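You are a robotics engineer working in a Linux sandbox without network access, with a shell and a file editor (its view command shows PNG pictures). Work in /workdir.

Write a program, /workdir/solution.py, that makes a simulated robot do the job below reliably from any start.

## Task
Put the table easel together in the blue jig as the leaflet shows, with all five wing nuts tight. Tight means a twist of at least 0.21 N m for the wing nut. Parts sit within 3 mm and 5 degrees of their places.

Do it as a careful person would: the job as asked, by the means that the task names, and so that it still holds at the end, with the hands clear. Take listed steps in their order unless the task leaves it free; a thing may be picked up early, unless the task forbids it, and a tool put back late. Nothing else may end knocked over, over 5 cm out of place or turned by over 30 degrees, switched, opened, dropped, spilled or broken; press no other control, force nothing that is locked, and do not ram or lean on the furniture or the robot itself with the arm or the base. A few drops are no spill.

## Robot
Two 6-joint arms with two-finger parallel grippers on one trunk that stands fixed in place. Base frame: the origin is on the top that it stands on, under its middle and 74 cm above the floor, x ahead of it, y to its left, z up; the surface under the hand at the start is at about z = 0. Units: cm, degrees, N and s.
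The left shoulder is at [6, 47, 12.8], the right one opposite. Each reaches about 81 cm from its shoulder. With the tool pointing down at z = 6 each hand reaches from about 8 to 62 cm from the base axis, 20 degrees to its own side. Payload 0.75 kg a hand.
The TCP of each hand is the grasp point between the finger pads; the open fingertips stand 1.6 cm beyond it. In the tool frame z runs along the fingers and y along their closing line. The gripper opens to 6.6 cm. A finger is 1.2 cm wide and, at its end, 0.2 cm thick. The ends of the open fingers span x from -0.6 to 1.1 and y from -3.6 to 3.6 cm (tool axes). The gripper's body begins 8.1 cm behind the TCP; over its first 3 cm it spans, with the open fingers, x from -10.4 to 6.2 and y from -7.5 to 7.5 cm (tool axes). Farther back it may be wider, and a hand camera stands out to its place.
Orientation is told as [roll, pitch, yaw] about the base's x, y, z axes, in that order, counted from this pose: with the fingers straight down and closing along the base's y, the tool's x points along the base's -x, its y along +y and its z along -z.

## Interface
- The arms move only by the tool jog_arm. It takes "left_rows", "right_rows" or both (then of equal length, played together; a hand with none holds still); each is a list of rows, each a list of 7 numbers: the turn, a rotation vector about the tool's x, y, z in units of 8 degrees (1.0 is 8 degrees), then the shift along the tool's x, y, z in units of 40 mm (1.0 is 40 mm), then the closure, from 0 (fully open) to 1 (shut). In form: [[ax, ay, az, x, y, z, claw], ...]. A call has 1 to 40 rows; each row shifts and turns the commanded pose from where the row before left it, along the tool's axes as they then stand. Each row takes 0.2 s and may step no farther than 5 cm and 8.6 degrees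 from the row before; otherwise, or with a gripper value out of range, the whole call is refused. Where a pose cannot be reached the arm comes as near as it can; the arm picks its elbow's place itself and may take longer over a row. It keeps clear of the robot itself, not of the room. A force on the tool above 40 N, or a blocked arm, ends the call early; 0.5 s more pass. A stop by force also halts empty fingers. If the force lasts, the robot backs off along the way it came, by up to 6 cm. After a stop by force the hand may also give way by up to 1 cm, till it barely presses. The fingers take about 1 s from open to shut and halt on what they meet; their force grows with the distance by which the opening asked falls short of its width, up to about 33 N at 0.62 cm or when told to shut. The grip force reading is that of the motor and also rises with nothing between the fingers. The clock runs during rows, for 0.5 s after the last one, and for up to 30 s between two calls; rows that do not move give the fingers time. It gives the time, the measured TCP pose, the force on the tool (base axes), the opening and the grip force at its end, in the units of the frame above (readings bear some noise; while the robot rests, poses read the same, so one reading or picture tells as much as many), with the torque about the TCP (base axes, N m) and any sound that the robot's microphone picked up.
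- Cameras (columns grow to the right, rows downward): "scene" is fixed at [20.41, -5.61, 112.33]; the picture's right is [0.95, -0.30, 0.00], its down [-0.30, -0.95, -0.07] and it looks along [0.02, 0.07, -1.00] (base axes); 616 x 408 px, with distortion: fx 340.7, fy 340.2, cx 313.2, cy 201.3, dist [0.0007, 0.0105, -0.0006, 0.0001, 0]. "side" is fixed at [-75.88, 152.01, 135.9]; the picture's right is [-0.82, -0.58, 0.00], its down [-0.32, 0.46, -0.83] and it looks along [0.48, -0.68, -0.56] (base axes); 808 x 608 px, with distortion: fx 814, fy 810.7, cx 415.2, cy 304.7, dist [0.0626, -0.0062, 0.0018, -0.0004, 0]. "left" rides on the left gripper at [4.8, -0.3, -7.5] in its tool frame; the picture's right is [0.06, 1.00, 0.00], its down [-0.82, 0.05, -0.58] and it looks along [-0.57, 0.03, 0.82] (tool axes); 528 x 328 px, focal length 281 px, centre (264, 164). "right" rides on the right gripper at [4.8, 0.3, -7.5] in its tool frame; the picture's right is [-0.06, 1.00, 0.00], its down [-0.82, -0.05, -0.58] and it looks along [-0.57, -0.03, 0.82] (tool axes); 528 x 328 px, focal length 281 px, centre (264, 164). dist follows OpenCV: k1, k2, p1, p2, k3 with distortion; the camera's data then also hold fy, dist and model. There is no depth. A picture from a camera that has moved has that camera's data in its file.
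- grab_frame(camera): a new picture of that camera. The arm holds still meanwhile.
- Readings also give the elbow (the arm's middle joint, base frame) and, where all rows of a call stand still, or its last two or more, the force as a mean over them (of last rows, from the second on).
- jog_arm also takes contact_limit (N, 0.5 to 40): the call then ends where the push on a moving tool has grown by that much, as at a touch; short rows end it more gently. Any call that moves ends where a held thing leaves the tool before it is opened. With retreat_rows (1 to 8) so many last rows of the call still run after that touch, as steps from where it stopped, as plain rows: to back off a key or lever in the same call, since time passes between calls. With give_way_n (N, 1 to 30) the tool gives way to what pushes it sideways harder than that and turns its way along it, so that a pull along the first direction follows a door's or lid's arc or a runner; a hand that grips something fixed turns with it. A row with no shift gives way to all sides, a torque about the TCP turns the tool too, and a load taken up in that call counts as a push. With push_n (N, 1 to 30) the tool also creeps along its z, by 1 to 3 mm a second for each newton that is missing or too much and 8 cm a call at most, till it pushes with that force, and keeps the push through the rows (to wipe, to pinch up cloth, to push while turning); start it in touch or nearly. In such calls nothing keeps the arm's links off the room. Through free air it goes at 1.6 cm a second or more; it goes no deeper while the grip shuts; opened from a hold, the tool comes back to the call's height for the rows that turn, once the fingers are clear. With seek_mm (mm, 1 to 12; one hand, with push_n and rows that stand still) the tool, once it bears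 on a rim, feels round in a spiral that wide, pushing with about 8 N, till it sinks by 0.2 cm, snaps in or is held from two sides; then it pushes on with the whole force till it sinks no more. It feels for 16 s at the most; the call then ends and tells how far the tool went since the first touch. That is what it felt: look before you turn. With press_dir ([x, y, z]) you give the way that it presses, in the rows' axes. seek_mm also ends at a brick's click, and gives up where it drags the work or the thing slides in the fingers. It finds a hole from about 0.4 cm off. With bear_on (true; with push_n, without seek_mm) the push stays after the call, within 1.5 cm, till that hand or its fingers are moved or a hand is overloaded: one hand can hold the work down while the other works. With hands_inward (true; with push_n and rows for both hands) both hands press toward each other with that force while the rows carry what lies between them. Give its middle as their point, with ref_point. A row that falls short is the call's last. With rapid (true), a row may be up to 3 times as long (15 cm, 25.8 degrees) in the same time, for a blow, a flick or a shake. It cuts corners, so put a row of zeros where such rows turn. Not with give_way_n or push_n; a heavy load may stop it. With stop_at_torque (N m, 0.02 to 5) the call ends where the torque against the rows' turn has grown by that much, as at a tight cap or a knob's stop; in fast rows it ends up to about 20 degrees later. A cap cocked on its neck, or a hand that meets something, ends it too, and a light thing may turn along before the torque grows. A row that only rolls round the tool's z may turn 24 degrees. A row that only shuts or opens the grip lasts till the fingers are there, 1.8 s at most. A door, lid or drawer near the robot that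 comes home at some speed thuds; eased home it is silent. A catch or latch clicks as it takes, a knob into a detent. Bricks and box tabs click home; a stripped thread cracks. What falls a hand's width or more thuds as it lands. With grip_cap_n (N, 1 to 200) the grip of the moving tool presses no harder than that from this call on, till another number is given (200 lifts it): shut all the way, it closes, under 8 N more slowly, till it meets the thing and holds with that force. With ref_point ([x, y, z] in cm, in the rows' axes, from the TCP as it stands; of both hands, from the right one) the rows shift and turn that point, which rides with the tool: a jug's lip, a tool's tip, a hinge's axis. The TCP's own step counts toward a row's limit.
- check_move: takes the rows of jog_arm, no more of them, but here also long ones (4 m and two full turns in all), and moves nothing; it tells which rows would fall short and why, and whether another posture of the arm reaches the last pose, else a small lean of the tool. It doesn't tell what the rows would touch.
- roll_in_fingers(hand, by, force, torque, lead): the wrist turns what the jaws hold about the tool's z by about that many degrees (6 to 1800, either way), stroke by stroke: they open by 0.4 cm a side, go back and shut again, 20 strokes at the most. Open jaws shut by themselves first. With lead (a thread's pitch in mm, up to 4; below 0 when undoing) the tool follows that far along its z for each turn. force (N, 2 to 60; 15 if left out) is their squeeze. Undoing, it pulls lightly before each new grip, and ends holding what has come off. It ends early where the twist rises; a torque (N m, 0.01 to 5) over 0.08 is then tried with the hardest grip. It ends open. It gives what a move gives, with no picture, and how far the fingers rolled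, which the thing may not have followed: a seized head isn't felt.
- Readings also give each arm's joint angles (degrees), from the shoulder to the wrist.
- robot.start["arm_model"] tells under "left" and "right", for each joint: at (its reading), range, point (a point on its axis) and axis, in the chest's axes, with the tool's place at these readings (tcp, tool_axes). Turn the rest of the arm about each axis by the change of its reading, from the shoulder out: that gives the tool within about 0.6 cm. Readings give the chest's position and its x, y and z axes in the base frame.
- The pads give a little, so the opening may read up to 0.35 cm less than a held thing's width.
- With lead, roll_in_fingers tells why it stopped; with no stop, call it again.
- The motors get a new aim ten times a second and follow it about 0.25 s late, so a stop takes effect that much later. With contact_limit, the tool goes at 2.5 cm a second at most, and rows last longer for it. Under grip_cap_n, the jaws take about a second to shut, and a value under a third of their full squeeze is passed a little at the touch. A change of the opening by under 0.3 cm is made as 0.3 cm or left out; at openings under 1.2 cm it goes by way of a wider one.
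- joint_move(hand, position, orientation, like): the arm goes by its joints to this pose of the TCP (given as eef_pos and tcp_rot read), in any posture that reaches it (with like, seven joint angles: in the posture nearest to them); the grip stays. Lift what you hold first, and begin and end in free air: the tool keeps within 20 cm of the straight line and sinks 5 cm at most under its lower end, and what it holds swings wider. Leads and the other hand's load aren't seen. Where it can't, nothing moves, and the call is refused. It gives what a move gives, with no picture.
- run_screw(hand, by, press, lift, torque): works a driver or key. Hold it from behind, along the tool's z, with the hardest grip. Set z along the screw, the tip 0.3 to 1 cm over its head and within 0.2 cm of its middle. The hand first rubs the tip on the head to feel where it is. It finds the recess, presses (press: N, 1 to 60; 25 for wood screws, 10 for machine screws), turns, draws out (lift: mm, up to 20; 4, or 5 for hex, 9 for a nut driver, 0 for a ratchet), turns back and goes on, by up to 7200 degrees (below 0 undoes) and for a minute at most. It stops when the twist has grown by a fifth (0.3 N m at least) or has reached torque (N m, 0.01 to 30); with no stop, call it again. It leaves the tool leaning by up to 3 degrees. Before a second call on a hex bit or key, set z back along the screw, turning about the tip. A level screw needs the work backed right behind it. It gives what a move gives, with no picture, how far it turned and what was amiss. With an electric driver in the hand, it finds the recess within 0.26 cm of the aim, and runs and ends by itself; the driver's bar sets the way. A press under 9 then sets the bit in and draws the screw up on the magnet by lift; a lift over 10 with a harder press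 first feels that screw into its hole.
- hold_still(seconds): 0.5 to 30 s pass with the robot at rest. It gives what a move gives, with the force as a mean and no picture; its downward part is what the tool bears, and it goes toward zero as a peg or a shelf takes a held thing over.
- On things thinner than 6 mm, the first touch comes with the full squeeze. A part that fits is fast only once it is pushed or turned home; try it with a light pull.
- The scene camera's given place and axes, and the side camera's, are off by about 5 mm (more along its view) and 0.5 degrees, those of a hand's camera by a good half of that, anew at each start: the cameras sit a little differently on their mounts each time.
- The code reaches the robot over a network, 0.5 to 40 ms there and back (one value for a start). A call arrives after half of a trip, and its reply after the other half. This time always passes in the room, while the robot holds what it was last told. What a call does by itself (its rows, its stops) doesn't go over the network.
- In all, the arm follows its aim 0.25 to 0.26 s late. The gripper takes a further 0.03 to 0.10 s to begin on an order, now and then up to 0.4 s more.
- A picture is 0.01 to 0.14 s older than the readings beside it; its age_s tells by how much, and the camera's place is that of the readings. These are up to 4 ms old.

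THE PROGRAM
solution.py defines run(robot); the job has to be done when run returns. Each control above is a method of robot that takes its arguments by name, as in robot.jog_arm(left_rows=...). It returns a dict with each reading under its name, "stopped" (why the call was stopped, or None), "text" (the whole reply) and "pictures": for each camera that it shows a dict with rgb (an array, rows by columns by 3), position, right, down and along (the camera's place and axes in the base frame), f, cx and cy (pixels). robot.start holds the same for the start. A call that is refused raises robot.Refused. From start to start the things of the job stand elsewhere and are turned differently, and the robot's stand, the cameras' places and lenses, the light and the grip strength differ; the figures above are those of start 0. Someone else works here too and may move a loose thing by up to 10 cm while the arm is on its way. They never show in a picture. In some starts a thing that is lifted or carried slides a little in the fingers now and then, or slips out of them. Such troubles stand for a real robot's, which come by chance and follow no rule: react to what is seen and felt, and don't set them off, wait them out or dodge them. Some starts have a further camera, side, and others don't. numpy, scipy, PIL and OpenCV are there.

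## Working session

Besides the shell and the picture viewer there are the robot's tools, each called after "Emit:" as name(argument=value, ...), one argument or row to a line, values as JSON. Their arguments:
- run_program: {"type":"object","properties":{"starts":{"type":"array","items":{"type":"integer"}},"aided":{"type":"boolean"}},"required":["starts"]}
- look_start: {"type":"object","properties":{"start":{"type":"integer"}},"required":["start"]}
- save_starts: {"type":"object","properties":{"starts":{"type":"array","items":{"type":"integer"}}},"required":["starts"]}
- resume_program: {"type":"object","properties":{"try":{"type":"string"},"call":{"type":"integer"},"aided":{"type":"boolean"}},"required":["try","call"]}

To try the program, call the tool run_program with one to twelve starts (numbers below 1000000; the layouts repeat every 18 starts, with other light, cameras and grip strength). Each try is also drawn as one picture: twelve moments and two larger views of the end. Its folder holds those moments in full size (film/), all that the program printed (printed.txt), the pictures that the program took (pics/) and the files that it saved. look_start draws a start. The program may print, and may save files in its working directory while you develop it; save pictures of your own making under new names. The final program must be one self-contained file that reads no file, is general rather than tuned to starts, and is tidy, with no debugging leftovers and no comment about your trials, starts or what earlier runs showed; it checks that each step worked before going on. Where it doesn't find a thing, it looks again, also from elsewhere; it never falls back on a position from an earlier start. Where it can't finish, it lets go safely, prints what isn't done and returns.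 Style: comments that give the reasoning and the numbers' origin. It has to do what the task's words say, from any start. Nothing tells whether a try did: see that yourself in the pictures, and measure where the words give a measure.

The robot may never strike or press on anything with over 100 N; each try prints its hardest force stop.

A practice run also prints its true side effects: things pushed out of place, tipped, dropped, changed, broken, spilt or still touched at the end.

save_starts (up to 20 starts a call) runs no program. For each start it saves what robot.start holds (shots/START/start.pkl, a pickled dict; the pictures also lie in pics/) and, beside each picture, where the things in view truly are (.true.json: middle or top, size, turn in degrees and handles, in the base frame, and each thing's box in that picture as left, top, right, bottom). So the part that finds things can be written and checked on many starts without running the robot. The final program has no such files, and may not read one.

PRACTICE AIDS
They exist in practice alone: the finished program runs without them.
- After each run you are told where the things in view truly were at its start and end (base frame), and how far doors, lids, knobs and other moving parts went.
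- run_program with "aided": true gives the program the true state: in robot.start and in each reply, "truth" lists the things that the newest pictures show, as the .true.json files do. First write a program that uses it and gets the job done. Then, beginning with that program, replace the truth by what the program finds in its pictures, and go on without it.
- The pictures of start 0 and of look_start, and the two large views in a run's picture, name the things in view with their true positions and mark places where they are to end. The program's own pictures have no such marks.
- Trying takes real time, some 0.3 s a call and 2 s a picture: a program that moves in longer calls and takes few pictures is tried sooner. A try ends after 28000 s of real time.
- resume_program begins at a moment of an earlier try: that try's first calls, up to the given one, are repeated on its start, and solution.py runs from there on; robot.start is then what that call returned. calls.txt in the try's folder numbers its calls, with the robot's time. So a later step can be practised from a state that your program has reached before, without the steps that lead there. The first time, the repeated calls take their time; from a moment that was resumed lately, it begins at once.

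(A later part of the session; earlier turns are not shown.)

```bash
cd /workdir; cat src/70_job.py
```

```text
# ------------------------------------------------------------------ the job

# With the fingers as a fork round its wings, a nut trails the wrist by LAG. Each stroke ends near the wrist's limit.
LAG, STROKE_END = 30 * DEG, 165 * DEG
FORK, PAST_WINGS = 1.5, 4.4      # openings: just wider than a nut's body, and clear of its wing tips
TIGHT = 0.4                      # N m as read: the 0.21 asked, plus the wrist's friction and as much again as margin
ENTERS, TRAVEL = 0.2, 0.6        # a nut sinks this far over its stud before the thread takes, and then has this far to go
ADVANCE = 0.05                   # a stroke makes half a turn, and the pitch is 1 mm
TRIES, MISHAPS = 7, 18           # how often one step is tried, and how many mishaps the whole job may have


class Job(Hands):
    def __init__(self, robot):
        super().__init__(robot)
        self.done = {}           # the steps that are done, each with the part that it has laid in
        self.begun = set()       # the studs on which a nut has been let go
        self.views = []          # the last pictures of a seat

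    def stud(self, kind, side):
        """The foot of a rail's peg: side is 1 for the left one, 0 for the middle one and -1 for the right one."""
        rail = next(thing for thing in self.built if thing.kind == kind)
        spacing, height = (LEDGE_STUD, LEDGE_HEIGHT) if kind == "ledge" else (HEAD_STUD, RAIL_HEIGHT)
        return app(rail.T, (side * spacing * np.sign(rail.T[:3, 0] @ self.jig.T[:3, 1]), 0, height))

    # -------------------------------------------------------------- checking

    def behold(self, arm, kind, seat):
        """Pictures of a part's seat (a pose in the jig's frame) from two sides, their poses corrected by the jig."""
        part, long, views = Thing(kind, self.jig.T @ seat), kind in LONG_PARTS, []
        self.use(arm).gape, whim = OPEN, self.whim(arm)
        self.loose.append(part)
        try:
            for s in (-1, 1):
                point = app(part.T, part.shape.middle + X * s * 0.6 * part.shape.radius * long)
                views.append(arm.glance(point, 20, arm.bearing(point) + s * 35 * DEG + whim, 10, row=80) if long else
                             arm.glance(point, 16, arm.bearing(point) + s * 45 * DEG + whim, -12, row=130, floor=12))
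        finally:
            self.forget(part)
        self.align(views, [part])
        return views

    def measure(self, arm, kind, seat, mapped=None):
        """The part at or near a seat, measured against the jig; or None."""
        self.views = views = self.behold(arm, kind, seat)
        long = kind in LONG_PARTS
        # A nut may stand at any turn and anywhere up its stud, and the prop may have swung about its own.
        starts = ([level(0, 0, z, yaw) for z in (0, TRAVEL / 2, TRAVEL) for yaw in AROUND / 2] if kind == "nut" else
                  [level(0, 0, 0, yaw * DEG) for yaw in (range(-30, 31, 3) if kind == "prop" else (0,))])
        doubt = (0.2, 0.2, 0.3, 1, 2, 1) if long else (0.06, 0.06, 0.2, 2, 2, 10 if kind == "nut" else 0.1)
        parts = [Thing(kind, self.jig.T @ seat @ start) for start in starts]
        radii = (10,) * long + (6, 4, 3, 2, 2)
        scores = [Fit([(view, part) for view in views], self.world(mapped), doubt, radii).score for part in parts]
        part = parts[np.argmax(scores)]
        note("measured", part, views[0], score=max(scores), gap=gap(part.T, self.jig.T @ seat), second=dump(views[1]), tr=tr(part.kind, part.middle))
        return part if max(scores) > (0.5 if kind == "nut" else 0.4) else None

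    def inspect(self, arm, kind, seat):
        """Count the part just let go as built if it is in its seat: the 3 mm allowed, and 1 mm for the measuring.

        Heights are measured less surely, but a long part that has missed its seat lies 7 mm too high at one end."""
        part = self.measure(arm, kind, seat)
        T, length = self.jig.T @ seat, SHAPES[kind].corners[:, 0]
        ends = np.outer([length.min(), length.max()], X) * (kind in LONG_PARTS)
        allowed = (0.4, 0.4, 0.55) if kind in LONG_PARTS else 0.33
        if not part or norm((app(part.T, ends) - app(T, ends)) / allowed).max() > 1:
            self.loose += [part] if part and kind in LONG_PARTS else []
            raise Trouble(f"the {kind} is not in its seat")
        self.loose = [thing for thing in self.loose if norm(thing.middle - part.middle) > 2]
        self.built.append(part if kind == "nut" else Thing(kind, T))
        self.part = self.taken_at = None

    def misses(self, part, views):
        """Whether the views should show a built part and do not. Guides and neighbours mimic up to half of its outline."""
        seen = Thing(part.kind, part.T)
        fit = Fit([(view, seen) for view in views if view.aligned], self.world(part), (0.1, 0.1, 0.1, 0.5, 0.5, 0.5))
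        if fit.count > 20 and fit.score < 0.6: note("missed?", seen, views[0], fit, marks=fit.marks)
        return fit.count > 20 and fit.score < 0.55 and fit.marks < 0.45

    def audit(self):
        """Until a nut holds them, built parts may still be knocked or taken from their seats.

        If the last pictures and a closer look both miss one, it is to be laid in anew, and so is what lies over its seat."""
        views, self.views = self.views, []
        for k, part in enumerate([] if self.begun else self.built):
            if part.kind in LONG_PARTS and self.misses(part, views) and self.misses(
                    part, self.behold(self.onlooker(part.middle), part.kind, inv(self.jig.T) @ part.T)):
                above = [other for other in self.built[k + 1:] if other.overlaps(part)]
                self.loose += above
                self.built = [other for other in self.built if other not in above + [part]]
                self.done = {name: other for name, other in self.done.items() if other not in above + [part]}
                self.part = part
                raise Trouble(f"the {part.kind} has left its seat")

    # -------------------------------------------------------------- laying in

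    def build(self, kind, goals, depth):
        self.fetch(kind, goals)
        arm, seat = self.hold.arm, inv(self.jig.T) @ self.hold.goal
        # The fingers may reach below a washer; it then drops the rest of the way down its stud.
        drop = max(0, 0.1 - app(self.hold.G, FINGERTIP)[:, 2].min()) if kind == "washer" else 0
        self.set_down(raised(seat, drop), depth - drop)
        self.let_go(4)
        self.inspect(arm, kind, seat)
        return self.built[-1]

    def rail(self, kind):
        x, z = (LEDGE_X, PLATE) if kind == "ledge" else (HEAD_X, RISER)
        return self.build(kind, [self.jig.T @ level(x, 0, z, s * 90 * DEG) for s in (1, -1)], 0.9)

    def slat_seat(self, kind, side):
        head, foot = self.stud("head rail", side), self.stud("ledge", side)
        return raised(level(*head, heading(head - foot)), SLAT * (kind == "prop"))

    def slat(self, kind, side):
        return self.build(kind, [self.slat_seat(kind, side)], (STUD if side else LONG_STUD) - SLAT * (kind == "prop"))

    def washer(self):
        point = self.stud("head rail", 0) + Z * (SLAT + LEAF)
        return self.build("washer", [level(*point, yaw) for yaw in np.arange(24) * 15 * DEG], LONG_STUD - SLAT - LEAF)

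    # -------------------------------------------------------------- screwing

    def twist(self, arm):
        """The torque with which the tool's turning is resisted."""
        return -arm.torque @ arm.T[:3, 2]

    def stroke(self, arm, T):
        """Turn the nut on with the fork kept at T. Gives whether it got tight."""
        for _ in range(4):
            stopped = arm.play(arm.aiming(T) + arm.rolling(STROKE_END), stop_at_torque=0.15)
            # A fork that has pinched the wings for a moment ends the call as if it had lost them.
            if (stopped and "left the tool" not in stopped) or self.twist(arm) > 0.15:
                for _ in range(6):
                    if self.twist(arm) < TIGHT and arm.wrist + 6 * DEG < HIGHEST[5] - 2 * DEG:
                        arm.play(arm.aiming(T) + arm.rolling(arm.wrist + 6 * DEG, 3.1 * DEG) + arm.gripping(arm.gape))
            if self.twist(arm) > TIGHT or arm.wrist > STROKE_END - 10 * DEG:
                break
        return self.twist(arm) > TIGHT

    def swing_back(self, arm, T, angle, lead):
        """Open the fingers, roll back to this angle and get them centred over T. Gives the aim's sideways lead, improved.

        Rolling shakes the joints loose, so that here the arm rests within a few millimetres of its aim,
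        though at a long reach up to 0.9 cm below it. The open fingertips of a leaning hand sweep lower still."""
        axis = T[:3, 2]
        above = moved(T, -axis * (0.7 + 0.04 * (180 - tilt(T))))
        for k in range(5):
            shake = arm.rolling if k else lambda _: []
            arm.play(arm.gripping(PAST_WINGS) + arm.aiming(moved(above, lead)) + shake(angle + 45 * DEG) + arm.rolling(angle))
            off = np.cross(np.cross(axis, (T - arm.T)[:3, 3]), axis)
            lead = np.clip(lead + 0.4 * off, -0.7, 0.7)
            if k: note("settle", k=k, off=off, lead=lead)
            # The pads reach only 0.35 cm past the wrist's axis on their short side.
            if norm(off) < 0.22 + 0.04 * k:
                return lead
        raise Trouble("the hand does not stay over the nut")

    def screw(self, arm, seat, undo):
        """Run the nut that stands between the fingers on its stud tight, half a turn at a time; or undo it by one stroke."""
        lean, lead = 180 - tilt(arm.T), np.zeros(3)
        wings = arm.wrist + heading(self.part.T[:3, 0] @ arm.as_true(arm.aim)[:3, :3])
        to_go = np.clip(self.part.T[2, 3] - seat[2, 3], 0, TRAVEL)
        # With the fingertips on the seat's level, the wrist's axis is to meet the stud's 0.6 cm above them.
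        R = self.jig.T[:3, :3].T @ arm.T[:3, :3]
        work = pose(seat[:3, 3] + 0.6 * Z - (TIP - 0.6) * R[:, 2], R)
        for k in range(round(to_go / ADVANCE) + 8):
            # The jig creeps a little with each stroke, and may jump when the nut bites.
            if k < 2 or k % 3 == 0 or k * ADVANCE > to_go:
                seen = self.sighted(work, arm.see())
            # The fingertips keep beside the nut's body, which centres the fork, and well above what it clamps.
            T = raised(seen, 0.35 + max(0, to_go - k * ADVANCE) / 2 + 0.012 * lean)
            earliest = (-15 if undo else -100) * DEG
            start = (wings - earliest) % np.pi + earliest
            lead = self.swing_back(arm, T, start, lead)
            note("stroke", k=k, off=(T - arm.T)[:3, 3], lead=lead, seen=seen[:3, 3], start=start / DEG, tr=tr("wing nut", T[:3, 3]))
            arm.play(arm.aiming(moved(T, lead)) + arm.gripping(FORK))
            # Where friction holds the hand up, the fork would ride above the body; so it is aimed lower by nearly as much.
            aim = moved(T, lead - Z * np.clip(0.8 * (arm.T - T)[2, 3], 0, 0.6))
            if arm.opening > FORK + 0.4:
                wings += np.pi / 2       # the pads have met the wings' tips
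            elif undo:
                arm.play(arm.aiming(aim) + arm.rolling(start - 140 * DEG))
                return
            elif self.stroke(arm, aim):
                note("tight", k=k, M=self.twist(arm), off=(T - arm.T)[:3, 3], op=arm.opening, lean=lean)
                return
            elif norm((T - arm.T)[:2, 3]) > 0.8:
                raise Trouble("the fork has slipped off the nut")
            else:
                wings = max(start, arm.wrist - LAG)
        raise Trouble("the nut does not get tight")

    def set_on(self, goals):
        """Fetch a nut, set it on its stud and start its thread. Gives the arm."""
        self.fetch("nut", goals)
        arm, G = self.hold.arm, self.hold.G
        self.set_down(inv(self.jig.T) @ self.hold.goal, ENTERS)
        # The thread takes within 10 degrees. Turned much farther in a firm grip, the nut would drag the jig about.
        arm.play(arm.rolling(min(arm.wrist + 40 * DEG, STROKE_END + 5 * DEG), 10 * DEG), stop_at_torque=0.15)
        self.part.T, self.hold = arm.T @ inv(G), None
        # With the press taken off first, the hand does not drop as the fingers open.
        arm.play(arm.aiming(arm.T) + arm.gripping(FORK))
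        return arm

    def straddle(self, holds, goals, opening, meet):
        """Bring open fingers down round something that is built in, in the best of the holds. Gives the arm."""
        hold = cheapest(self.delivers(self.with_arms(holds), np.array(goals), 0, 2.5))
        if not hold:
            raise Trouble("no hand reaches that far")
        arm, T = self.use(hold.arm), inv(self.jig.T) @ hold.goal @ hold.G
        arm.gape = opening
        arm.travel(raised(self.jig.T @ T, 3.5), CARRY + 3)
        if arm.sink(self.sighted(T, arm.see()), meet) > 0.4:
            raise Trouble(f"the fingers do not get down beside the {self.part.kind}")
        return arm

    def nut(self, rail, side, undo=False):
        stack = SLAT if side else SLAT + LEAF + WASHER
        point = self.stud(rail, side) + Z * stack
        seat = inv(self.jig.T) @ level(*point)
        self.built = [thing for thing in self.built if thing.kind != "nut" or norm(thing.middle - point) > 3]
        self.part = self.measure(self.onlooker(point), "nut", seat) if (rail, side) in self.begun else None
        goals = [self.jig.T @ seat @ level(0, 0, TRAVEL, yaw) for yaw in np.arange(24) * 15 * DEG]
        arm = self.straddle(seating_holds("nut"), goals, PAST_WINGS, 1.7) if self.part else self.set_on(goals)
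        self.begun.add((rail, side))
        self.taken_at = None
        self.screw(arm, seat, undo)
        # A wrist that is still wound up as the fingers open loses that part of its command, and every later row its aim.
        arm.play(arm.rolling(joints_of(arm.side, arm.read)[5] - LAG / 3))
        arm.grip(PAST_WINGS)
        arm.withdraw(4)
        self.inspect(arm, "nut", seat)

    def astray(self, prop):
        """Measure by what angles the prop's leg stands up from the mast and lies off its line."""
        seat = inv(self.jig.T) @ self.slat_seat("prop", 0)
        seen = self.measure(self.onlooker(prop.middle), "prop", seat, prop)
        if not seen:
            raise Trouble("the prop is not to be seen on its stud")
        self.part, prop.T = prop, seen.T
        return -seen.T[2, 0], abs(gap(prop.T, self.jig.T @ seat)[5])

    def straighten(self, prop, swing):
        """Close the fingers over the prop's place, which swings it back. Open, they leave it 2.4 cm to either side."""
        holds = holds_across("prop", (-np.clip(1.8 / np.tan(swing), 4.5, 12),), (0, np.pi), (0, -10, 10, -20))
        arm = self.straddle(holds, [self.slat_seat("prop", 0)], OPEN, 0.8)
        arm.grip(WIDTH["prop"])
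        note("squeezed", op=arm.opening, F=arm.force, tr=tr("prop", prop.middle, 30), jig=tr("jig", prop.middle, 30))
        arm.grip(OPEN)
        arm.withdraw(4)
        prop.T = self.slat_seat("prop", 0)

    def fold(self, prop):
        """Press the prop's leg down on the mast with shut fingers, for its stiff hinge stays where it was pushed."""
        holds = holds_across("prop", (-13,), (0, np.pi), (0, -10, 10, -20))
        prop.T = self.slat_seat("prop", 0)
        # A hold has the fingertips 0.65 cm below the leg's top.
        self.straddle(holds, [raised(prop.T, 0.6)], 0, 1.5).withdraw(4)
        note("folded", tr=tr("prop leg", prop.middle, 30))

    def middle_nut(self):
        """The prop hangs on this stud alone. A finger may swing it aside, and the tight nut would lock it so."""
        prop = next(thing for thing in self.built if thing.kind == "prop")
        for _ in range(3):
            self.nut("head rail", 0)
            rise, swing = self.astray(prop)
            note("astray", rise=rise / DEG, swing=swing / DEG, tr=tr("prop leg", prop.middle, 30))
            if rise > 0.7 * DEG:
                self.fold(prop)
            if swing < 3 * DEG:
                return
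            self.nut("head rail", 0, undo=True)
            self.part = prop
            self.straighten(prop, swing)
        raise Trouble("the prop does not come straight")

    # -------------------------------------------------------------- all in all

    def steps(self):
        """Getting to know the bench, then the leaflet's steps in their order."""
        return [("calibrating the right arm", self.calibrate, self.right),
                ("looking over the right side", self.survey, self.right, "rail board", RAILS),
                ("calibrating the left arm", self.calibrate, self.left),
                ("looking over the left side", self.survey, self.left, "leg board", ("leg", "mast", "prop")),
                ("the ledge", self.rail, "ledge"), ("the head rail", self.rail, "head rail"),
                ("the right leg", self.slat, "leg", -1), ("the left leg", self.slat, "leg", 1),
                ("the mast", self.slat, "mast", 0), ("the prop", self.slat, "prop", 0), ("the washer", self.washer),
                ("the ledge's right nut", self.nut, "ledge", -1), ("the head rail's right nut", self.nut, "head rail", -1),
                ("the middle nut", self.middle_nut), ("the ledge's left nut", self.nut, "ledge", 1),
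                ("the head rail's left nut", self.nut, "head rail", 1)]

    def pending(self):
        return [step for step in self.steps() if step[0] not in self.done]

    def work(self):
        """Do the steps in their order. After a mishap, look again and go on with the first one that is not done."""
        mishap = False
        while self.pending():
            name, step, *arguments = self.pending()[0]
            try:
                if mishap and step not in (self.calibrate, self.survey):
                    self.recover()
                self.audit()
                self.done[name], mishap = step(*arguments), False
                note("DONE", step=name)
            except Exception as trouble:      # a picture that defeats the sums is a mishap like any other
                note("TROUBLE", step=name, why=str(trouble)[:110] if isinstance(trouble, Trouble) else traceback.format_exc(limit=-3))
                print(f"Trouble with {name}: {trouble}.")
                mishap = True
                self.troubles.append(name)
                if self.troubles.count(name) == TRIES or len(self.troubles) > MISHAPS:
                    return

    def stand_clear(self):
        """Put down what is held, and take both hands away from the work."""
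        for action in (self.put_back, self.free_hands, lambda: self.use(None)):
            try:
                action()
            except Trouble as trouble:
                print(f"Trouble while standing clear: {trouble}.")


def run(robot):
    job = Job(robot)
    job.work()
    job.stand_clear()
    left = [step[0] for step in job.pending()]
    print("Not done: " + ", ".join(left) + "." if left else "The easel is together, with all five nuts tight.")
```

```bash
cd /workdir; cat src/60_handle.py
```

```text
# ------------------------------------------------------------------ ways to hold things

WIDTH = {"ledge": 2.0, "head rail": 2.2, "leg": 2.0, "mast": 2.2, "prop": 1.8, "washer": 2 * WASHER_RADIUS, "nut": 2 * NUT_BODY}
CARRY = 8.8      # a carried part's underside stays this high: above the tallest stud with its nut
AROUND = np.arange(12) * 30 * DEG

# Pairs of points between which a small part can be pinched, with their costs. A nut goes best by its body or its wing
# tips, else by one wing, or from a wing's top to the body's foot; a finger between both wings would get wedged there.
NUT_PINCHES = [(0, (0, -NUT_BODY, 0.4), (0, NUT_BODY, 0.4)), (0, (-WING_TIP[0], 0, WING_TIP[1]), (WING_TIP[0], 0, WING_TIP[1]))]
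NUT_PINCHES += [(cost, np.multiply(a, (s, 1, 1)), np.multiply(b, (s, 1, 1))) for s in (1, -1) for cost, a, b in (
    (2, (1.15, -0.12, 1.3), (1.15, 0.12, 1.3)), (2, (1.48, 0, 1.75), (-NUT_BODY, 0, 0)), (4, (1.2, 0, 1.75), (0.3, 0, 0)))]
WASHER_PINCHES = [(0, point, point * (-1, -1, 1)) for point in np.array(disc(0, 0.1, WASHER_RADIUS, 8)[:4])]


@dataclass(eq=False)
class Hold:
    """One way to hold a part. G is the tool's pose in the part's frame; the lower the cost, the safer the hold."""
    G: np.ndarray
    width: float
    cost: float
    firm: bool = True            # whether the pads square the part up, so that its pose in the hand is known
    arm: Arm = None
    opening: float = OPEN        # of the fingers on their way down
    goal: np.ndarray = None      # the part's pose at the end of the move
    measured: bool = False       # whether a picture has shown the part in the fingers

    def plus(self, cost, **changes):
        return replace(self, cost=self.cost + cost, **changes)


def cheapest(holds):
    return min(holds, key=lambda hold: hold.cost, default=None)


def pinch(point, yaw, lean):
    """The tool pose with the pads over a point and their lowest corners at its height, the camera looking toward yaw.

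    A negative lean (degrees, about the closing line) lowers the camera's side of the hand."""
    R = hanging(yaw) @ turn(Y * lean * DEG)
    T = pose(point - R @ (TIP_X - 0.48 * np.clip(lean / 40, -1, 1), 0, TIP), R)
    return raised(T, point[2] - app(T, FINGERTIP)[:, 2].min())


def holds_across(kind, places, yaws, leans):
    """Holds across a rail or slat; the first place and an upright hand are best."""
    height = 1.9 if kind == "ledge" else 0.25      # clear of the jig's guides, or of what a slat lies on
    return [Hold(pinch(np.array([x, 0, height]), yaw, lean), WIDTH[kind], 0.1 * abs(x - places[0]) + (lean / 40) ** 2)
            for x in places for yaw in yaws for lean in leans]


def holds_by_peg(part, leans, cost=0):
    """Holds of a rail by its middle peg, with the fingers closing along the rail and 2 mm clear of its wood."""
    foot = Z * (part.shape.solids[0].corners[:, 2].max() + 0.22)
    return [Hold(pinch(foot, yaw, lean), 0.5, cost + (lean / 60) ** 2, False) for yaw in (np.pi / 2, -np.pi / 2) for lean in leans]


def seating_holds(kind):
    """The holds in which a part can be put into its seat while the camera sees both."""
    if kind in RAILS:
        # The first place puts a peg almost under the camera, where it shows the rail's place lengthwise best.
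        places = np.array([1.5, 0, -1.5] if kind == "ledge" else [-2.5, -1, 1])
        leans = 0, -10, 10, -20, 20, -30
        return holds_across(kind, places, (0,), leans) + holds_across(kind, -places, (np.pi,), leans)
    if kind in LONG_PARTS:
        places = (-10, -12, -8, -14) if kind == "prop" else (LEG_HOLE if kind == "leg" else MAST_HOLE) + np.array([2.5, 1.5, 4])
        return holds_across(kind, places, (0,), (0, -10, 10, -20))
    if kind == "washer":
        # On its stand the fingers can go down past it on both sides; elsewhere they go down to the ground.
        return [Hold(pinch(Z * height, yaw, lean), WIDTH[kind], cost + (lean / 20) ** 2) for lean in (0, -8, 8, -15, 15)
                for height, yaws, cost in ((-0.3, (0, np.pi), 0), (0.08, AROUND, 1.5)) for yaw in yaws]
    # A nut is held by its body, with the wrist's axis through its wings, so that rolling the wrist turns it.
    holds = []
    for yaw in (0, np.pi):
        for lean in (0, -4, 4, -7, 7, -10, 10, -13, 13):
            T = pinch(np.zeros(3), yaw, lean)
            T = moved(T, -app(T, (0.1, 0, TIP - 1)) * (1, 1, 0))
            holds.append(Hold(T, WIDTH[kind], (lean / 8) ** 2 + 3 * (abs(lean) > 10)))
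    return holds


def shifting_holds(part, ground):
    """Any holds that will do for laying a part somewhere else as it is."""
    if part.kind in LONG_PARTS and tilt(part.T) < 45:
        holds = holds_across(part.kind, part.shape.middle[0] + np.array([0, -3, 3, -6, 6, -9]), (0, np.pi), (0, -15, 15, -30))
        # A rail with no room for a finger on one side can still be taken by its peg.
        return holds + (holds_by_peg(part, (0, -15, 15, -30, 30), 6) if part.kind in RAILS else [])
    if part.kind in LONG_PARTS:
        # A rail on its side is taken by its top and bottom faces, beside its middle peg.
        body = part.shape.solids[0]
        flat = pose(body.middle, turn(X * -90 * DEG * np.sign(part.T[2, 1])))
        return [Hold(flat @ pinch(np.array([x, 0, z]), yaw, lean), 2 * body.middle[2], 0.1 * abs(x) + z + 1 + (lean / 40) ** 2)
                for x in (-2.2, 2.2, -4, 4) for z in (-0.7, -0.3, 0.1, 0.4) for yaw in (0, np.pi) for lean in (0, -15, 15)]
    holds, rises = [], (0, 0.3, 0.6, BOARD)      # beside a board, one finger may have to stay above it
    for cost, *ends in NUT_PINCHES if part.kind == "nut" else WASHER_PINCHES:
        a, b = app(part.T, ends)
        width = norm((b - a)[:2])
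        # The pads are 1 cm wide, so they may be turned or shifted until each end lies 0.3 cm off their middle.
        liberties = (0, 0), (-1, 0), (1, 0), (0, -1), (0, 1)
        for half, (skew, off), rise, lean in product((-1, 1), liberties, rises, (0, -15, 15, 22, -30, 30)):
            if abs(b[2] - a[2]) < 0.45 * width and (rise == 0 or ground + rise < min(a[2], b[2]) + 0.1):
                yaw = heading(b - a) + half * np.pi / 2 + skew * min(0.6 / width, 25 * DEG)
                T = pinch(np.r_[(a + b)[:2] / 2, ground + rise] + turn(Z * yaw) @ X * 0.3 * off, yaw, lean)
                holds.append(Hold(inv(part.T) @ T, width, cost + abs(skew) + 1.5 * abs(off) + 2 * rise + (lean / 30) ** 2, False))
    # The last resort, close to an arm's foot or a wall, is to catch any end of it; that at least turns it.
    for yaw, off in product(np.arange(36) * 10 * DEG, np.arange(-3, 4) * 0.4):
        along, line = turn(Z * yaw)[:, :2].T
        spread = (part.corners - part.middle) @ line
        point = part.middle + line * (spread.max() + spread.min()) / 2 + along * off
        wedged = abs(line @ part.T[:3, 2]) > 0.8 and abs((point - part.middle) @ part.T[:3, 0]) < 0.7
        for rise, lean in product(rises[::3], (0, 12, 22, 32, -20, -40)):
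            if not wedged and ground + rise < part.middle[2] + 0.3:
                T = pinch(np.r_[point[:2], ground + rise], yaw, lean)
                holds.append(Hold(inv(part.T) @ T, np.ptp(spread), 7 + 3 * abs(off) + 2 * rise, False))
    return holds


def righting_holds(part, ground, leans=(0, 15, 25, 30, 35, -15, -30, -40, -46, -52)):
    """Holds along the x axis of a part that lies on its side, about which the hand can then swing it upright.

    The gripper's body lets the hand lean by 35 degrees to one side and by 55 to the other."""
    if part.kind != "nut":
        return holds_by_peg(part, (30, 40, 45, -40, -48, -55))
    point, yaw = np.r_[app(part.T, Z * WING_TIP[1])[:2], ground], heading(np.cross(part.T[:3, 0], Z))
    return [Hold(inv(part.T) @ pinch(point, yaw + swing, lean), 2 * WING_TIP[0], (lean / 40) ** 2, False)
            for swing in (0, np.pi) for lean in leans]


# ------------------------------------------------------------------ moving things

class Hands(Bench):
    def __init__(self, robot):
        super().__init__(robot)
        self.part = self.hold = None      # what is being worked on, and how it is held
        self.taken_at = None              # the tool's pose when it last closed on a part
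        self.mishaps = []                 # such poses that did not work out
        self.wanted = None                # the kind of part whose turn it is

    # -------------------------------------------------------------- planning

    def with_arms(self, holds):
        return [replace(hold, arm=arm) for hold in holds for arm in self.arms]

    def strain(self, hold, places, lift=3):
        """How awkward the hold is with the part at each of a stack of places, and up to lift above them."""
        poses = places @ hold.G
        strain = hold.arm.strain(poses, hold.width + 1.2)
        k = np.flatnonzero(strain < np.inf)
        strain[k[hold.arm.strain(raised(poses[k], lift), hold.width + 1.2, 2) == np.inf]] = np.inf
        return strain

    def takes(self, part, holds):
        """The best of the holds for taking the part where it lies, each with an opening that its neighbours allow."""
        found, relief = [], Relief(self.world(part))
        for hold in sorted(holds, key=lambda hold: hold.cost):
            T = part.T @ hold.G
            if found and hold.cost > found[0].cost + 3:
                break
            too_far = norm(T[:2, 3] - SHOULDER[hold.arm.side][:2]) > 75
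            if too_far or relief.headroom(app(T, both_fingers(LOWER_BLADE, hold.width))) < -0.12:
                continue
            for play, margin, cost in ((1.8, 0.4, 0), (1.2, 0.4, 0.3), (1.2, 0.2, 0.8), (0.8, 0.2, 1.3), (0.8, 0, 2.5)):
                if relief.headroom(app(T, both_fingers(LOWER_BLADE, hold.width + play)), margin) > -0.12:
                    cost += self.strain(hold, part.T[None])[0]
                    cost += sum(norm(gap(T, other) * (1, 1, 1, 8, 8, 8)) < 1.5 for other in self.mishaps)
                    found += [hold.plus(cost, opening=hold.width + play)] * int(cost < np.inf)
                    break
        return sorted(found, key=lambda hold: hold.cost)[:12]

    def delivers(self, holds, goals, costs, lift=3):
        """Those of the holds that can bring the part to one of the goals, each with its best goal."""
        totals = [costs + self.strain(hold, goals, lift) for hold in holds]
        return [hold.plus(total.min(), goal=goals[total.argmin()]) for hold, total in zip(holds, totals) if total.min() < np.inf]

    def berths(self, part, relief):
        """Level poses (cost, pose) of a long part's middle where it is borne on both sides and has nothing in its way."""
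        low, high = part.shape.corners.min(0) - part.shape.middle, part.shape.corners.max(0) - part.shape.middle
        own = np.array(box(np.arange(low[0] - 1.5, high[0] + 1.5, 0.4), np.linspace(low[1] - 1.5, high[1] + 1.5, 9), (0,)))
        spread = np.minimum(0.25 * (high - low), 3)[:2]
        places = [(-19, 0), (-21, 0)] + [(x, s * y) for x in (0, 6, -6) for y in (25, 30, 35, 40) for s in (1, -1)]
        # On the jig itself any part but the next would be built over.
        for x, y in [(0, 0)] * (part.kind == self.wanted) + places:
            for yaw in (90, -90) if y == 0 else (0, 90, 180, -90):
                T = self.jig.T @ level(x, y, 0, yaw * DEG)
                heights = relief.under(app(T, own))
                bearing = own[heights > heights.max() - 0.15, :2]
                if (bearing.min(0) < -spread).all() and (bearing.max(0) > spread).all() and self.room.on_table(app(T, own)).all():
                    yield norm(T[:3, 3] - part.middle) / 40, raised(T, heights.max())

    def clearings(self, part, relief, arms):
        """Level poses (cost, pose) for a small part on flat ground in reach of all the arms.

        The best have room for it to tumble and for a leaning hand, and lie at an easy reach."""
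        points = Plan((8, -50), (55, 50), 2).at(0).reshape(-1, 3)
        points[:, 2] = relief.under(points)
        reach = np.max([norm(points[:, :2] - SHOULDER[arm.side][:2]) for arm in arms], 0)
        drops, bumps = ([abs(relief.under(points, s * r) - points[:, 2]) > 0.1 for r in radii]
                        for s, radii in ((-1, (1.8, 3)), (1, (2.4, 4, 6))))
        walled = 1 - self.room.open_at(points[:, None] + np.array(disc(0, 6, 13))).mean(1)
        way = norm(points - part.middle)
        cost = drops[1] + 1.0 * bumps[1] + 0.5 * bumps[2] + 4 * walled + ((reach - 34) / 20) ** 2 + way / 40
        overshadowed = relief.under(points, 4) > points[:, 2] + 2.6
        cost[drops[0] | bumps[0] | overshadowed | ~self.room.on_table(points + 3 * X) | (way < 3)] = np.inf
        return [(cost[k], level(*points[k], yaw)) for k in np.argsort(cost)[:50] for yaw in AROUND if cost[k] < np.inf]

    def best_shift(self, part, holds, stances, onward=()):
        """The cheapest hold, with its goal, for laying a part down elsewhere in one of the stances (cost, turn).

        If there are onward holds, the part must then lie so that one of those can take it."""
        relief, found = Relief(self.world(part)), []
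        stances = [(cost, pose(-R @ part.shape.middle * (1, 1, 0) - Z * (part.shape.corners @ R.T)[:, 2].min(), R))
                   for cost, R in stances]
        for arm in self.arms:
            own = self.takes(part, [replace(hold, arm=arm) for hold in holds])
            if not own:
                continue
            heir = min(onward, key=lambda hold: (hold.cost, hold.arm is not arm)).arm if onward else arm
            spots = list(self.berths(part, relief) if part.kind in LONG_PARTS else self.clearings(part, relief, [arm, heir]))
            if spots:
                costs, goals = map(np.array, zip(*((a + b, spot @ stance) for a, spot in spots for b, stance in stances)))
                if onward:
                    costs += np.min([hold.cost + self.strain(hold, goals) for hold in onward], 0)
                found += self.delivers(own, goals, costs)
        return cheapest(found)

    def plan_shift(self, part, onward, enough):
        """How to bring a part nearer to being taken to its seat: stand it up, hand it over or lay it in the open.

        It is stood up at once if that costs less than enough."""
        ground = min(part.corners[:, 2].min(), Relief(self.world(part)).under(part.middle, 0.4))
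        if tilt(part.T) < 25:
            holds = shifting_holds(part, ground) + (seating_holds(part.kind) if part.kind == "nut" else [])
            return self.best_shift(part, holds, [(0, np.eye(3))], onward) or self.best_shift(part, holds, [(0, np.eye(3))])
        # Let go at up to 50 degrees, a nut rights itself; the ledge at up to 28.
        rests = (0, 15, 25, 32, 39) if part.kind == "nut" else (0, 10, 18)
        stances = [((rest / 25) ** 2, turn(X * rest * DEG * np.sign(part.T[2, 1]))) for rest in rests]
        hold = self.best_shift(part, righting_holds(part, ground), stances) if abs(part.T[2, 0]) < 0.25 else None
< truncated lines 238-254 >
...)
        tips = app(pose(np.zeros((len(axes), 3)), axes), both_fingers(FINGERTIP, 0))
        for cost, start, way in strokes:
            poses = pose(start - np.c_[tips.mean(1)[:, :2], tips[..., 2].min(1)], axes)
            blades = app(poses, both_fingers(LOWER_BLADE, 0))
            free = (self.room.relief.headroom(blades, 0.2) > 0) & (relief.headroom(blades + way, 0.2) > 0)
            for arm in self.arms if free.any() else ():
                total = cost + costs[free] + sum(arm.strain(pose(shift) @ poses[free], 0) for shift in (Z * 0, Z * 3, way))
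                if total.min() < best[0]:
                    best = total.min(), (thing, arm, poses[free][total.argmin()], way)
        return best[1]

    def plan_room(self, part):
        """How to push a board back by 1.6 cm from a small part that lies at its edge; near the edge's middle, lest it turn."""
        for board in self.boards:
            own, half = app(inv(board.T), part.middle), board.shape.corners.max(0)
            axis = np.argmax((abs(own) - half)[:2])
            out = np.eye(3)[axis] * np.sign(own[axis])
            if 0 < abs(own[axis]) - half[axis] < 2.2:
                start, way = out * (half[axis] + 1.4) + 0.3 * Z, board.T[:3, :3] @ out * -2.3
                return self.best_push(board, [(abs(aside) / 2, app(board.T, start + np.cross(Z, out) * aside), way)
                                              for aside in range(-5, 6)])
        return None

    def plan_push(self, part):
        """How to push a small part toward open ground."""
        relief, strokes = Relief(self.world(part)), []
        ground = min(part.corners[:, 2].min(), relief.under(part.middle, 0.4))
        for way in np.array(disc(0, 0, 5, 24)):
            track = part.middle + np.outer(np.linspace(0.3, 1, 6), way)
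            if (relief.under(track, 0.6) < part.middle[2]).all() and self.room.on_table(track).all():
                crowded = ((relief.under(track[-1] + disc(0, 0, 3)) > ground + 0.3).mean()
                           + 3 * (~self.room.open_at(track[-1] + disc(0, 0, 10))).mean())
                strokes += [(10 * crowded + back + 2 * (rise + abs(aside)),
                             np.r_[(part.middle - unit(way) * back + np.cross(Z, unit(way)) * aside)[:2], ground + rise], way)
                            for back, aside, rise in product((1.3, 1.8, 2.3), (0, -0.5, 0.5), (0.1, 0.5))]
        return self.best_push(part, strokes)

    # -------------------------------------------------------------- doing

    def push(self, thing, arm, T, way):
        self.use(arm).gape = 0
        arm.travel(raised(T, 4), CARRY + 3)
        short = arm.sink(T, 0.5, 0.12)
        note("pushing", thing, short=short, way=way, lean=180 - tilt(T), miss=arm.miss(T))
        if short > 0.55:
            raise Trouble(f"the fingers do not get down behind the {thing.kind}")
        arm.follow([arm.nudged(way * share + Z * arm.pressed) for share in np.linspace(0.1, 1, 10)])
        arm.withdraw(3)
        thing.T = moved(thing.T, way * 0.7)      # the first part of the way is through the air

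    def pick(self, part, hold):
        arm, small = self.use(hold.arm), part.kind not in LONG_PARTS
        self.taken_at = part.T @ hold.G
        arm.gape = hold.opening
        arm.travel(raised(self.taken_at, 4.5), CARRY + 3)
        if not self.refit(arm.see(), part):
            self.forget(part)
            raise Trouble(f"the {part.kind} is no longer where it was")
        T = part.T @ hold.G
        # Small parts lie so low that the fingers go down until they touch the ground.
        grounded = small and Relief(self.world(part)).headroom(app(T, both_fingers(FINGERTIP, hold.opening))) < 0.15
        short = arm.sink(raised(T, -0.35 * grounded), 0.5 + 0.2 * grounded, 0.12 if small else 0.2) - 0.35 * grounded
        if short > 0.55:
            raise Trouble(f"the fingers met something {short:.1f} cm too high beside the {part.kind}")
        arm.grip(0, arm.pressed)
        note("gripped", part, short=short, opening=arm.opening, miss=arm.miss(T), pressed=arm.pressed, F=arm.force[2])
        # The pads give by up to 0.35 cm.
        if not (hold.width - 0.45 < arm.opening < hold.width + 0.2 if hold.firm else arm.opening > 0.06):
            raise Trouble(f"the fingers did not close on the {part.kind}")
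        # The pads turn the part square to themselves and take it to the middle; the rest stays as it was.
        slip = gap(inv(T) @ raised(arm.T, -short * grounded), np.eye(4))
        hold.G = hold.G @ moved(np.eye(4), slip * (1, 0, 1, 0, 1, 0))
        self.forget(part)
        self.hold, self.taken_at = hold, arm.T
        arm.withdraw(3)

    def carry(self, goal):
        """Bring the held part to goal, low over everything else."""
        arm, there = self.hold.arm, goal @ self.hold.G
        load = app(inv(self.hold.G), self.part.shape.corners)
        height = CARRY + max(T[2, 3] - app(T, load)[:, 2].min() for T in (arm.T, there))
        arm.travel(there, height, load, 2.5)

    def let_go(self, lift=3):
        hold, self.hold = self.hold, None
        self.part.T = hold.arm.T @ inv(hold.G)
        hold.arm.grip(max(hold.arm.opening + 1.3, hold.opening * (not hold.firm)))
        hold.arm.withdraw(lift)

    def lay(self, goal):
        """Put the held part down at goal. One that is to right itself is let go just short of the ground."""
        arm, part = self.hold.arm, self.part
        self.carry(raised(goal, 2))
        beyond = 0.2 if self.hold.firm else -0.05
        short = arm.sink(raised(goal, -beyond) @ self.hold.G, 0.2, 0.3)
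        note("laid", part, short=short - beyond, pressed=arm.pressed, opening=arm.opening, F=arm.force[2])
        self.let_go()
        part.T = raised(part.T, beyond - short)
        if tilt(goal) < 45 and abs(goal[2, 0]) < 0.01:
            part.T = level(*part.T[:2, 3], part.corners[:, 2].min(), heading(part.T[:3, 0]))
        self.loose.append(part)

    def clear(self, seated):
        """Lay aside the parts of other kinds that lie over a part's seat, the uppermost first."""
        for part in sorted(self.loose, key=lambda thing: -thing.middle[2]):
            if part.kind not in (seated.kind, "nut", "lump") and part.overlaps(seated):
                self.part, hold = part, self.plan_shift(part, (), np.inf)
                if not hold:
                    raise Trouble(f"no hand can take the {part.kind} out of the way")
                note("clear", part, arm=hold.arm.side, cost=hold.cost, at=hold.G[:3, 3], to=app(hold.goal, part.shape.middle))
                self.pick(part, hold)
                self.lay(hold.goal)
                self.last_seen[part.kind] = part.T[:3, 3]

    def fetch(self, kind, goals):
        """Take a part of this kind in a hold that can bring it to one of the goals, after shifting it if need be."""
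        self.wanted = kind
        self.clear(Thing(kind, goals[0]))
        onward = self.delivers(self.with_arms(seating_holds(kind)), np.array(goals), 0, 2.5 if kind == "nut" else 4)
        if not onward:
            raise Trouble(f"no hand reaches the {kind}'s seat")
        self.part = self.locate(kind, [T[:3, 3] for T in self.mishaps])
        # After each shift the planning is content with less, or it might shift the part to and fro for ever.
        for enough in np.arange(4, 14, 1.5):
            part = self.part
            direct = cheapest(self.takes(part, onward)) if tilt(part.T) < 25 else None
            will_do = direct and direct.cost < enough + max(0, cheapest(onward).cost - 1.5)
            shift = None if will_do else self.plan_shift(part, onward, enough)
            hold = direct if direct and not (shift and shift.cost < direct.cost) else shift
            failures = sum(norm(T[:2, 3] - part.middle[:2]) < 2.5 for T in self.mishaps)
            # From 7 on, a hold is of the last resort.
            risk = 0 if kind in LONG_PARTS else hold.cost + 3 * failures if hold else np.inf
            push = (risk > 7 and self.plan_room(part)) or (risk > 9.5 and self.plan_push(part))
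            self.taken_at = part.T
            if push:
                self.push(*push)
            elif hold:
                note("plan" if hold is direct else "shift", part, arm=hold.arm.side, cost=hold.cost, at=hold.G[:3, 3], lean=180 - tilt(part.T @ hold.G), then=180 - tilt(hold.goal @ hold.G), rest=tilt(hold.goal), to=app(hold.goal, part.shape.middle), w=hold.width, open=hold.opening)
                self.pick(part, hold)
                if hold is direct:
                    return
                self.lay(hold.goal)
            else:
                raise Trouble(f"no hand can take the {kind} as it lies")
            self.last_seen[kind] = part.T[:3, 3]
            self.part = self.examine(part) if kind == "nut" else self.locate_washer() if kind == "washer" else part
            if not self.part:
                raise Trouble("the nut has rolled away")
        raise Trouble(f"the {kind} does not come to lie as it should")

    def feel_hold(self, view):
        """Measure how the part sits between the fingers. The pads fix it across; it may have slid or tipped along them."""
        hold, part = self.hold, self.part
        spin = 5 if part.kind == "nut" else 0.7
        tips = 2 if part.kind in LONG_PARTS else 4
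        rated = []
        for wide in (1, 3):
            part.T = view.tool @ inv(hold.G)
            radii = (12, 8, 6, 4, 3, 2) if part.kind in LONG_PARTS else (8, 6, 4, 3, 2, 2)
            fit = Fit([(view, part)], self.world(), (0.3 * wide, 0.05, 0.15 * wide, 0.7, tips * wide, spin),
                      (24, 18) * (wide > 1) + radii, view.tool[:3, :3])
            note("held", part, view, fit, marks=fit.marks, G=gap(inv(view.tool) @ part.T, inv(hold.G)))
            rated.append((fit.score - 0.025 * wide, part.T))
            if fit.score > (0.7 if part.kind in LONG_PARTS else 0.43):
                break
        rating, part.T = max(rated, key=lambda entry: entry[0])
        # Over a ground of its own colour a part shows too few edges to be measured; the last measure then stands.
        if rating > 0.4:
            shift = find_hole(view, part) if part.kind in ("leg", "mast") else 0
            if part.kind == "prop":
                # Its far end is seen so flat that it seems to have slid by up to 5 mm; only more than that is believed.
                slid = app(inv(part.T) @ view.tool - hold.G, FINGERTIP).mean(0)[0]
                shift = slid * (abs(slid) < 0.6)
            hold.G, hold.measured = pose(-X * shift) @ inv(part.T) @ view.tool, True
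        part.T = view.tool @ inv(hold.G)
        if rating < 0.25 and not hold.measured:
            raise Trouble(f"the {part.kind} does not sit in the fingers as it should")

    def sighted(self, T, view):
        """Where a view shows a pose T that is given in the jig's frame."""
        step = self.sight_jig(view, [self.part])
        if step is None:
            raise Trouble("the jig is no longer where it was")
        return step @ self.jig.T @ T

    def aimed(self, seat):
        """The tool pose that puts the held part in its seat (a pose in the jig's frame), by a new picture of both."""
        arm, view = self.hold.arm, self.hold.arm.see()
        self.feel_hold(view)
        goal = self.sighted(seat, view)
        # At the end of the arm's reach a small part may as well go on a few degrees askew.
        out, beyond = arm.overreach(arm.as_read(goal @ self.hold.G))
        askew = np.clip((beyond + 0.7) / HAND, 0, 4 * DEG) * (self.part.kind not in LONG_PARTS)
        return moved(goal, np.r_[0, 0, 0, np.cross(out, Z) * askew]) @ self.hold.G

    def is_home(self, seat, tries):
        """Check by a picture what the hand's height cannot tell: a nut may be beside its stud, a slat's end on top of one."""
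        if self.part.kind in (*RAILS, "washer"):
            return True
        off = (self.aimed(seat) @ inv(self.hold.G) - self.part.T)[:3, 3]
        note("home?", self.part, off=off, tr=tr(self.part.kind, self.part.middle))
        if self.part.kind != "nut":
            return norm(off) < 0.45 + 0.1 * tries
        # The tall ledge rocks in its guides, so a nut on one of its studs may be 0.2 cm off; one on a stud's rim is also too high.
        return norm(off[:2]) < 0.17 + 0.03 * tries and norm(off) < 0.3 + 0.01 * tries

    def set_down(self, seat, depth):
        """Lower the held part into its seat; depth is how far it sinks once it meets its studs or guides."""
        arm, kind = self.hold.arm, self.part.kind
        rail, nut = kind in RAILS, kind == "nut"
        self.carry(raised(self.jig.T @ seat, depth + 2.6))
        # The pictures are least sure along the pads, so later tries feel to either side by what the bevels take in.
        for k, side in enumerate((0, 1, -1, 0, 2, -2)):
            arm.sink(raised(self.aimed(seat), depth + 1), 0, 0.3)
            T = self.aimed(seat)
            T = moved(T, unit(T[:3, 0] * (1, 1, 0)) * side * (0 if nut else 0.17 if rail or kind == "prop" else 0.09))
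            if not arm.reaches(T, arm.opening, 1):
                break
            short = arm.sink(raised(T, -0.2), depth + 0.2, 0.09 if kind in LONG_PARTS else 0.07, 7 if rail else 4) - 0.2
            note("lowered", self.part, short=short, miss=arm.miss(T), force=arm.force, pressed=arm.pressed)
            # A rail with one end on a guide is only 0.35 cm too high in its middle.
            if short < (0.22 + 0.03 * k if rail else 0.5) and self.is_home(seat, k):
                return
            arm.withdraw(depth + 3.2 - short)
        raise Trouble(f"the {kind} does not go into its seat")

    def put_back(self):
        """Lay what is still in the fingers back where it was taken or, failing that, on what is under it."""
        for back in (True, False):
            if not self.hold:
                return
            arm, part = self.hold.arm, self.part
            part.T = arm.T @ inv(self.hold.G)
            try:
                arm.grip(0)
                if arm.opening < 0.06:
                    return
                arm.withdraw(2)
                self.lay(self.taken_at @ inv(self.hold.G) if back else raised(part.T, -self.room.relief.headroom(part.corners)))
            except Trouble as trouble:
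                print(f"Trouble with putting the {part.kind} back: {trouble}.")

    def recover(self):
        """After a mishap: put back what is still held, free the hands, and look at the place afresh."""
        if self.taken_at is not None:
            self.mishaps.append(self.taken_at)
        self.put_back()
        place = (self.part or self.jig).middle
        if self.part:
            self.last_seen[self.part.kind] = place
        self.free_hands()
        self.review(*self.round_view(place))

    def free_hands(self):
        self.part = self.hold = self.taken_at = None
        for arm in self.busy:
            arm.grip(min(OPEN, max(arm.gape, arm.opening + 1.2)))
            arm.withdraw(3)
```

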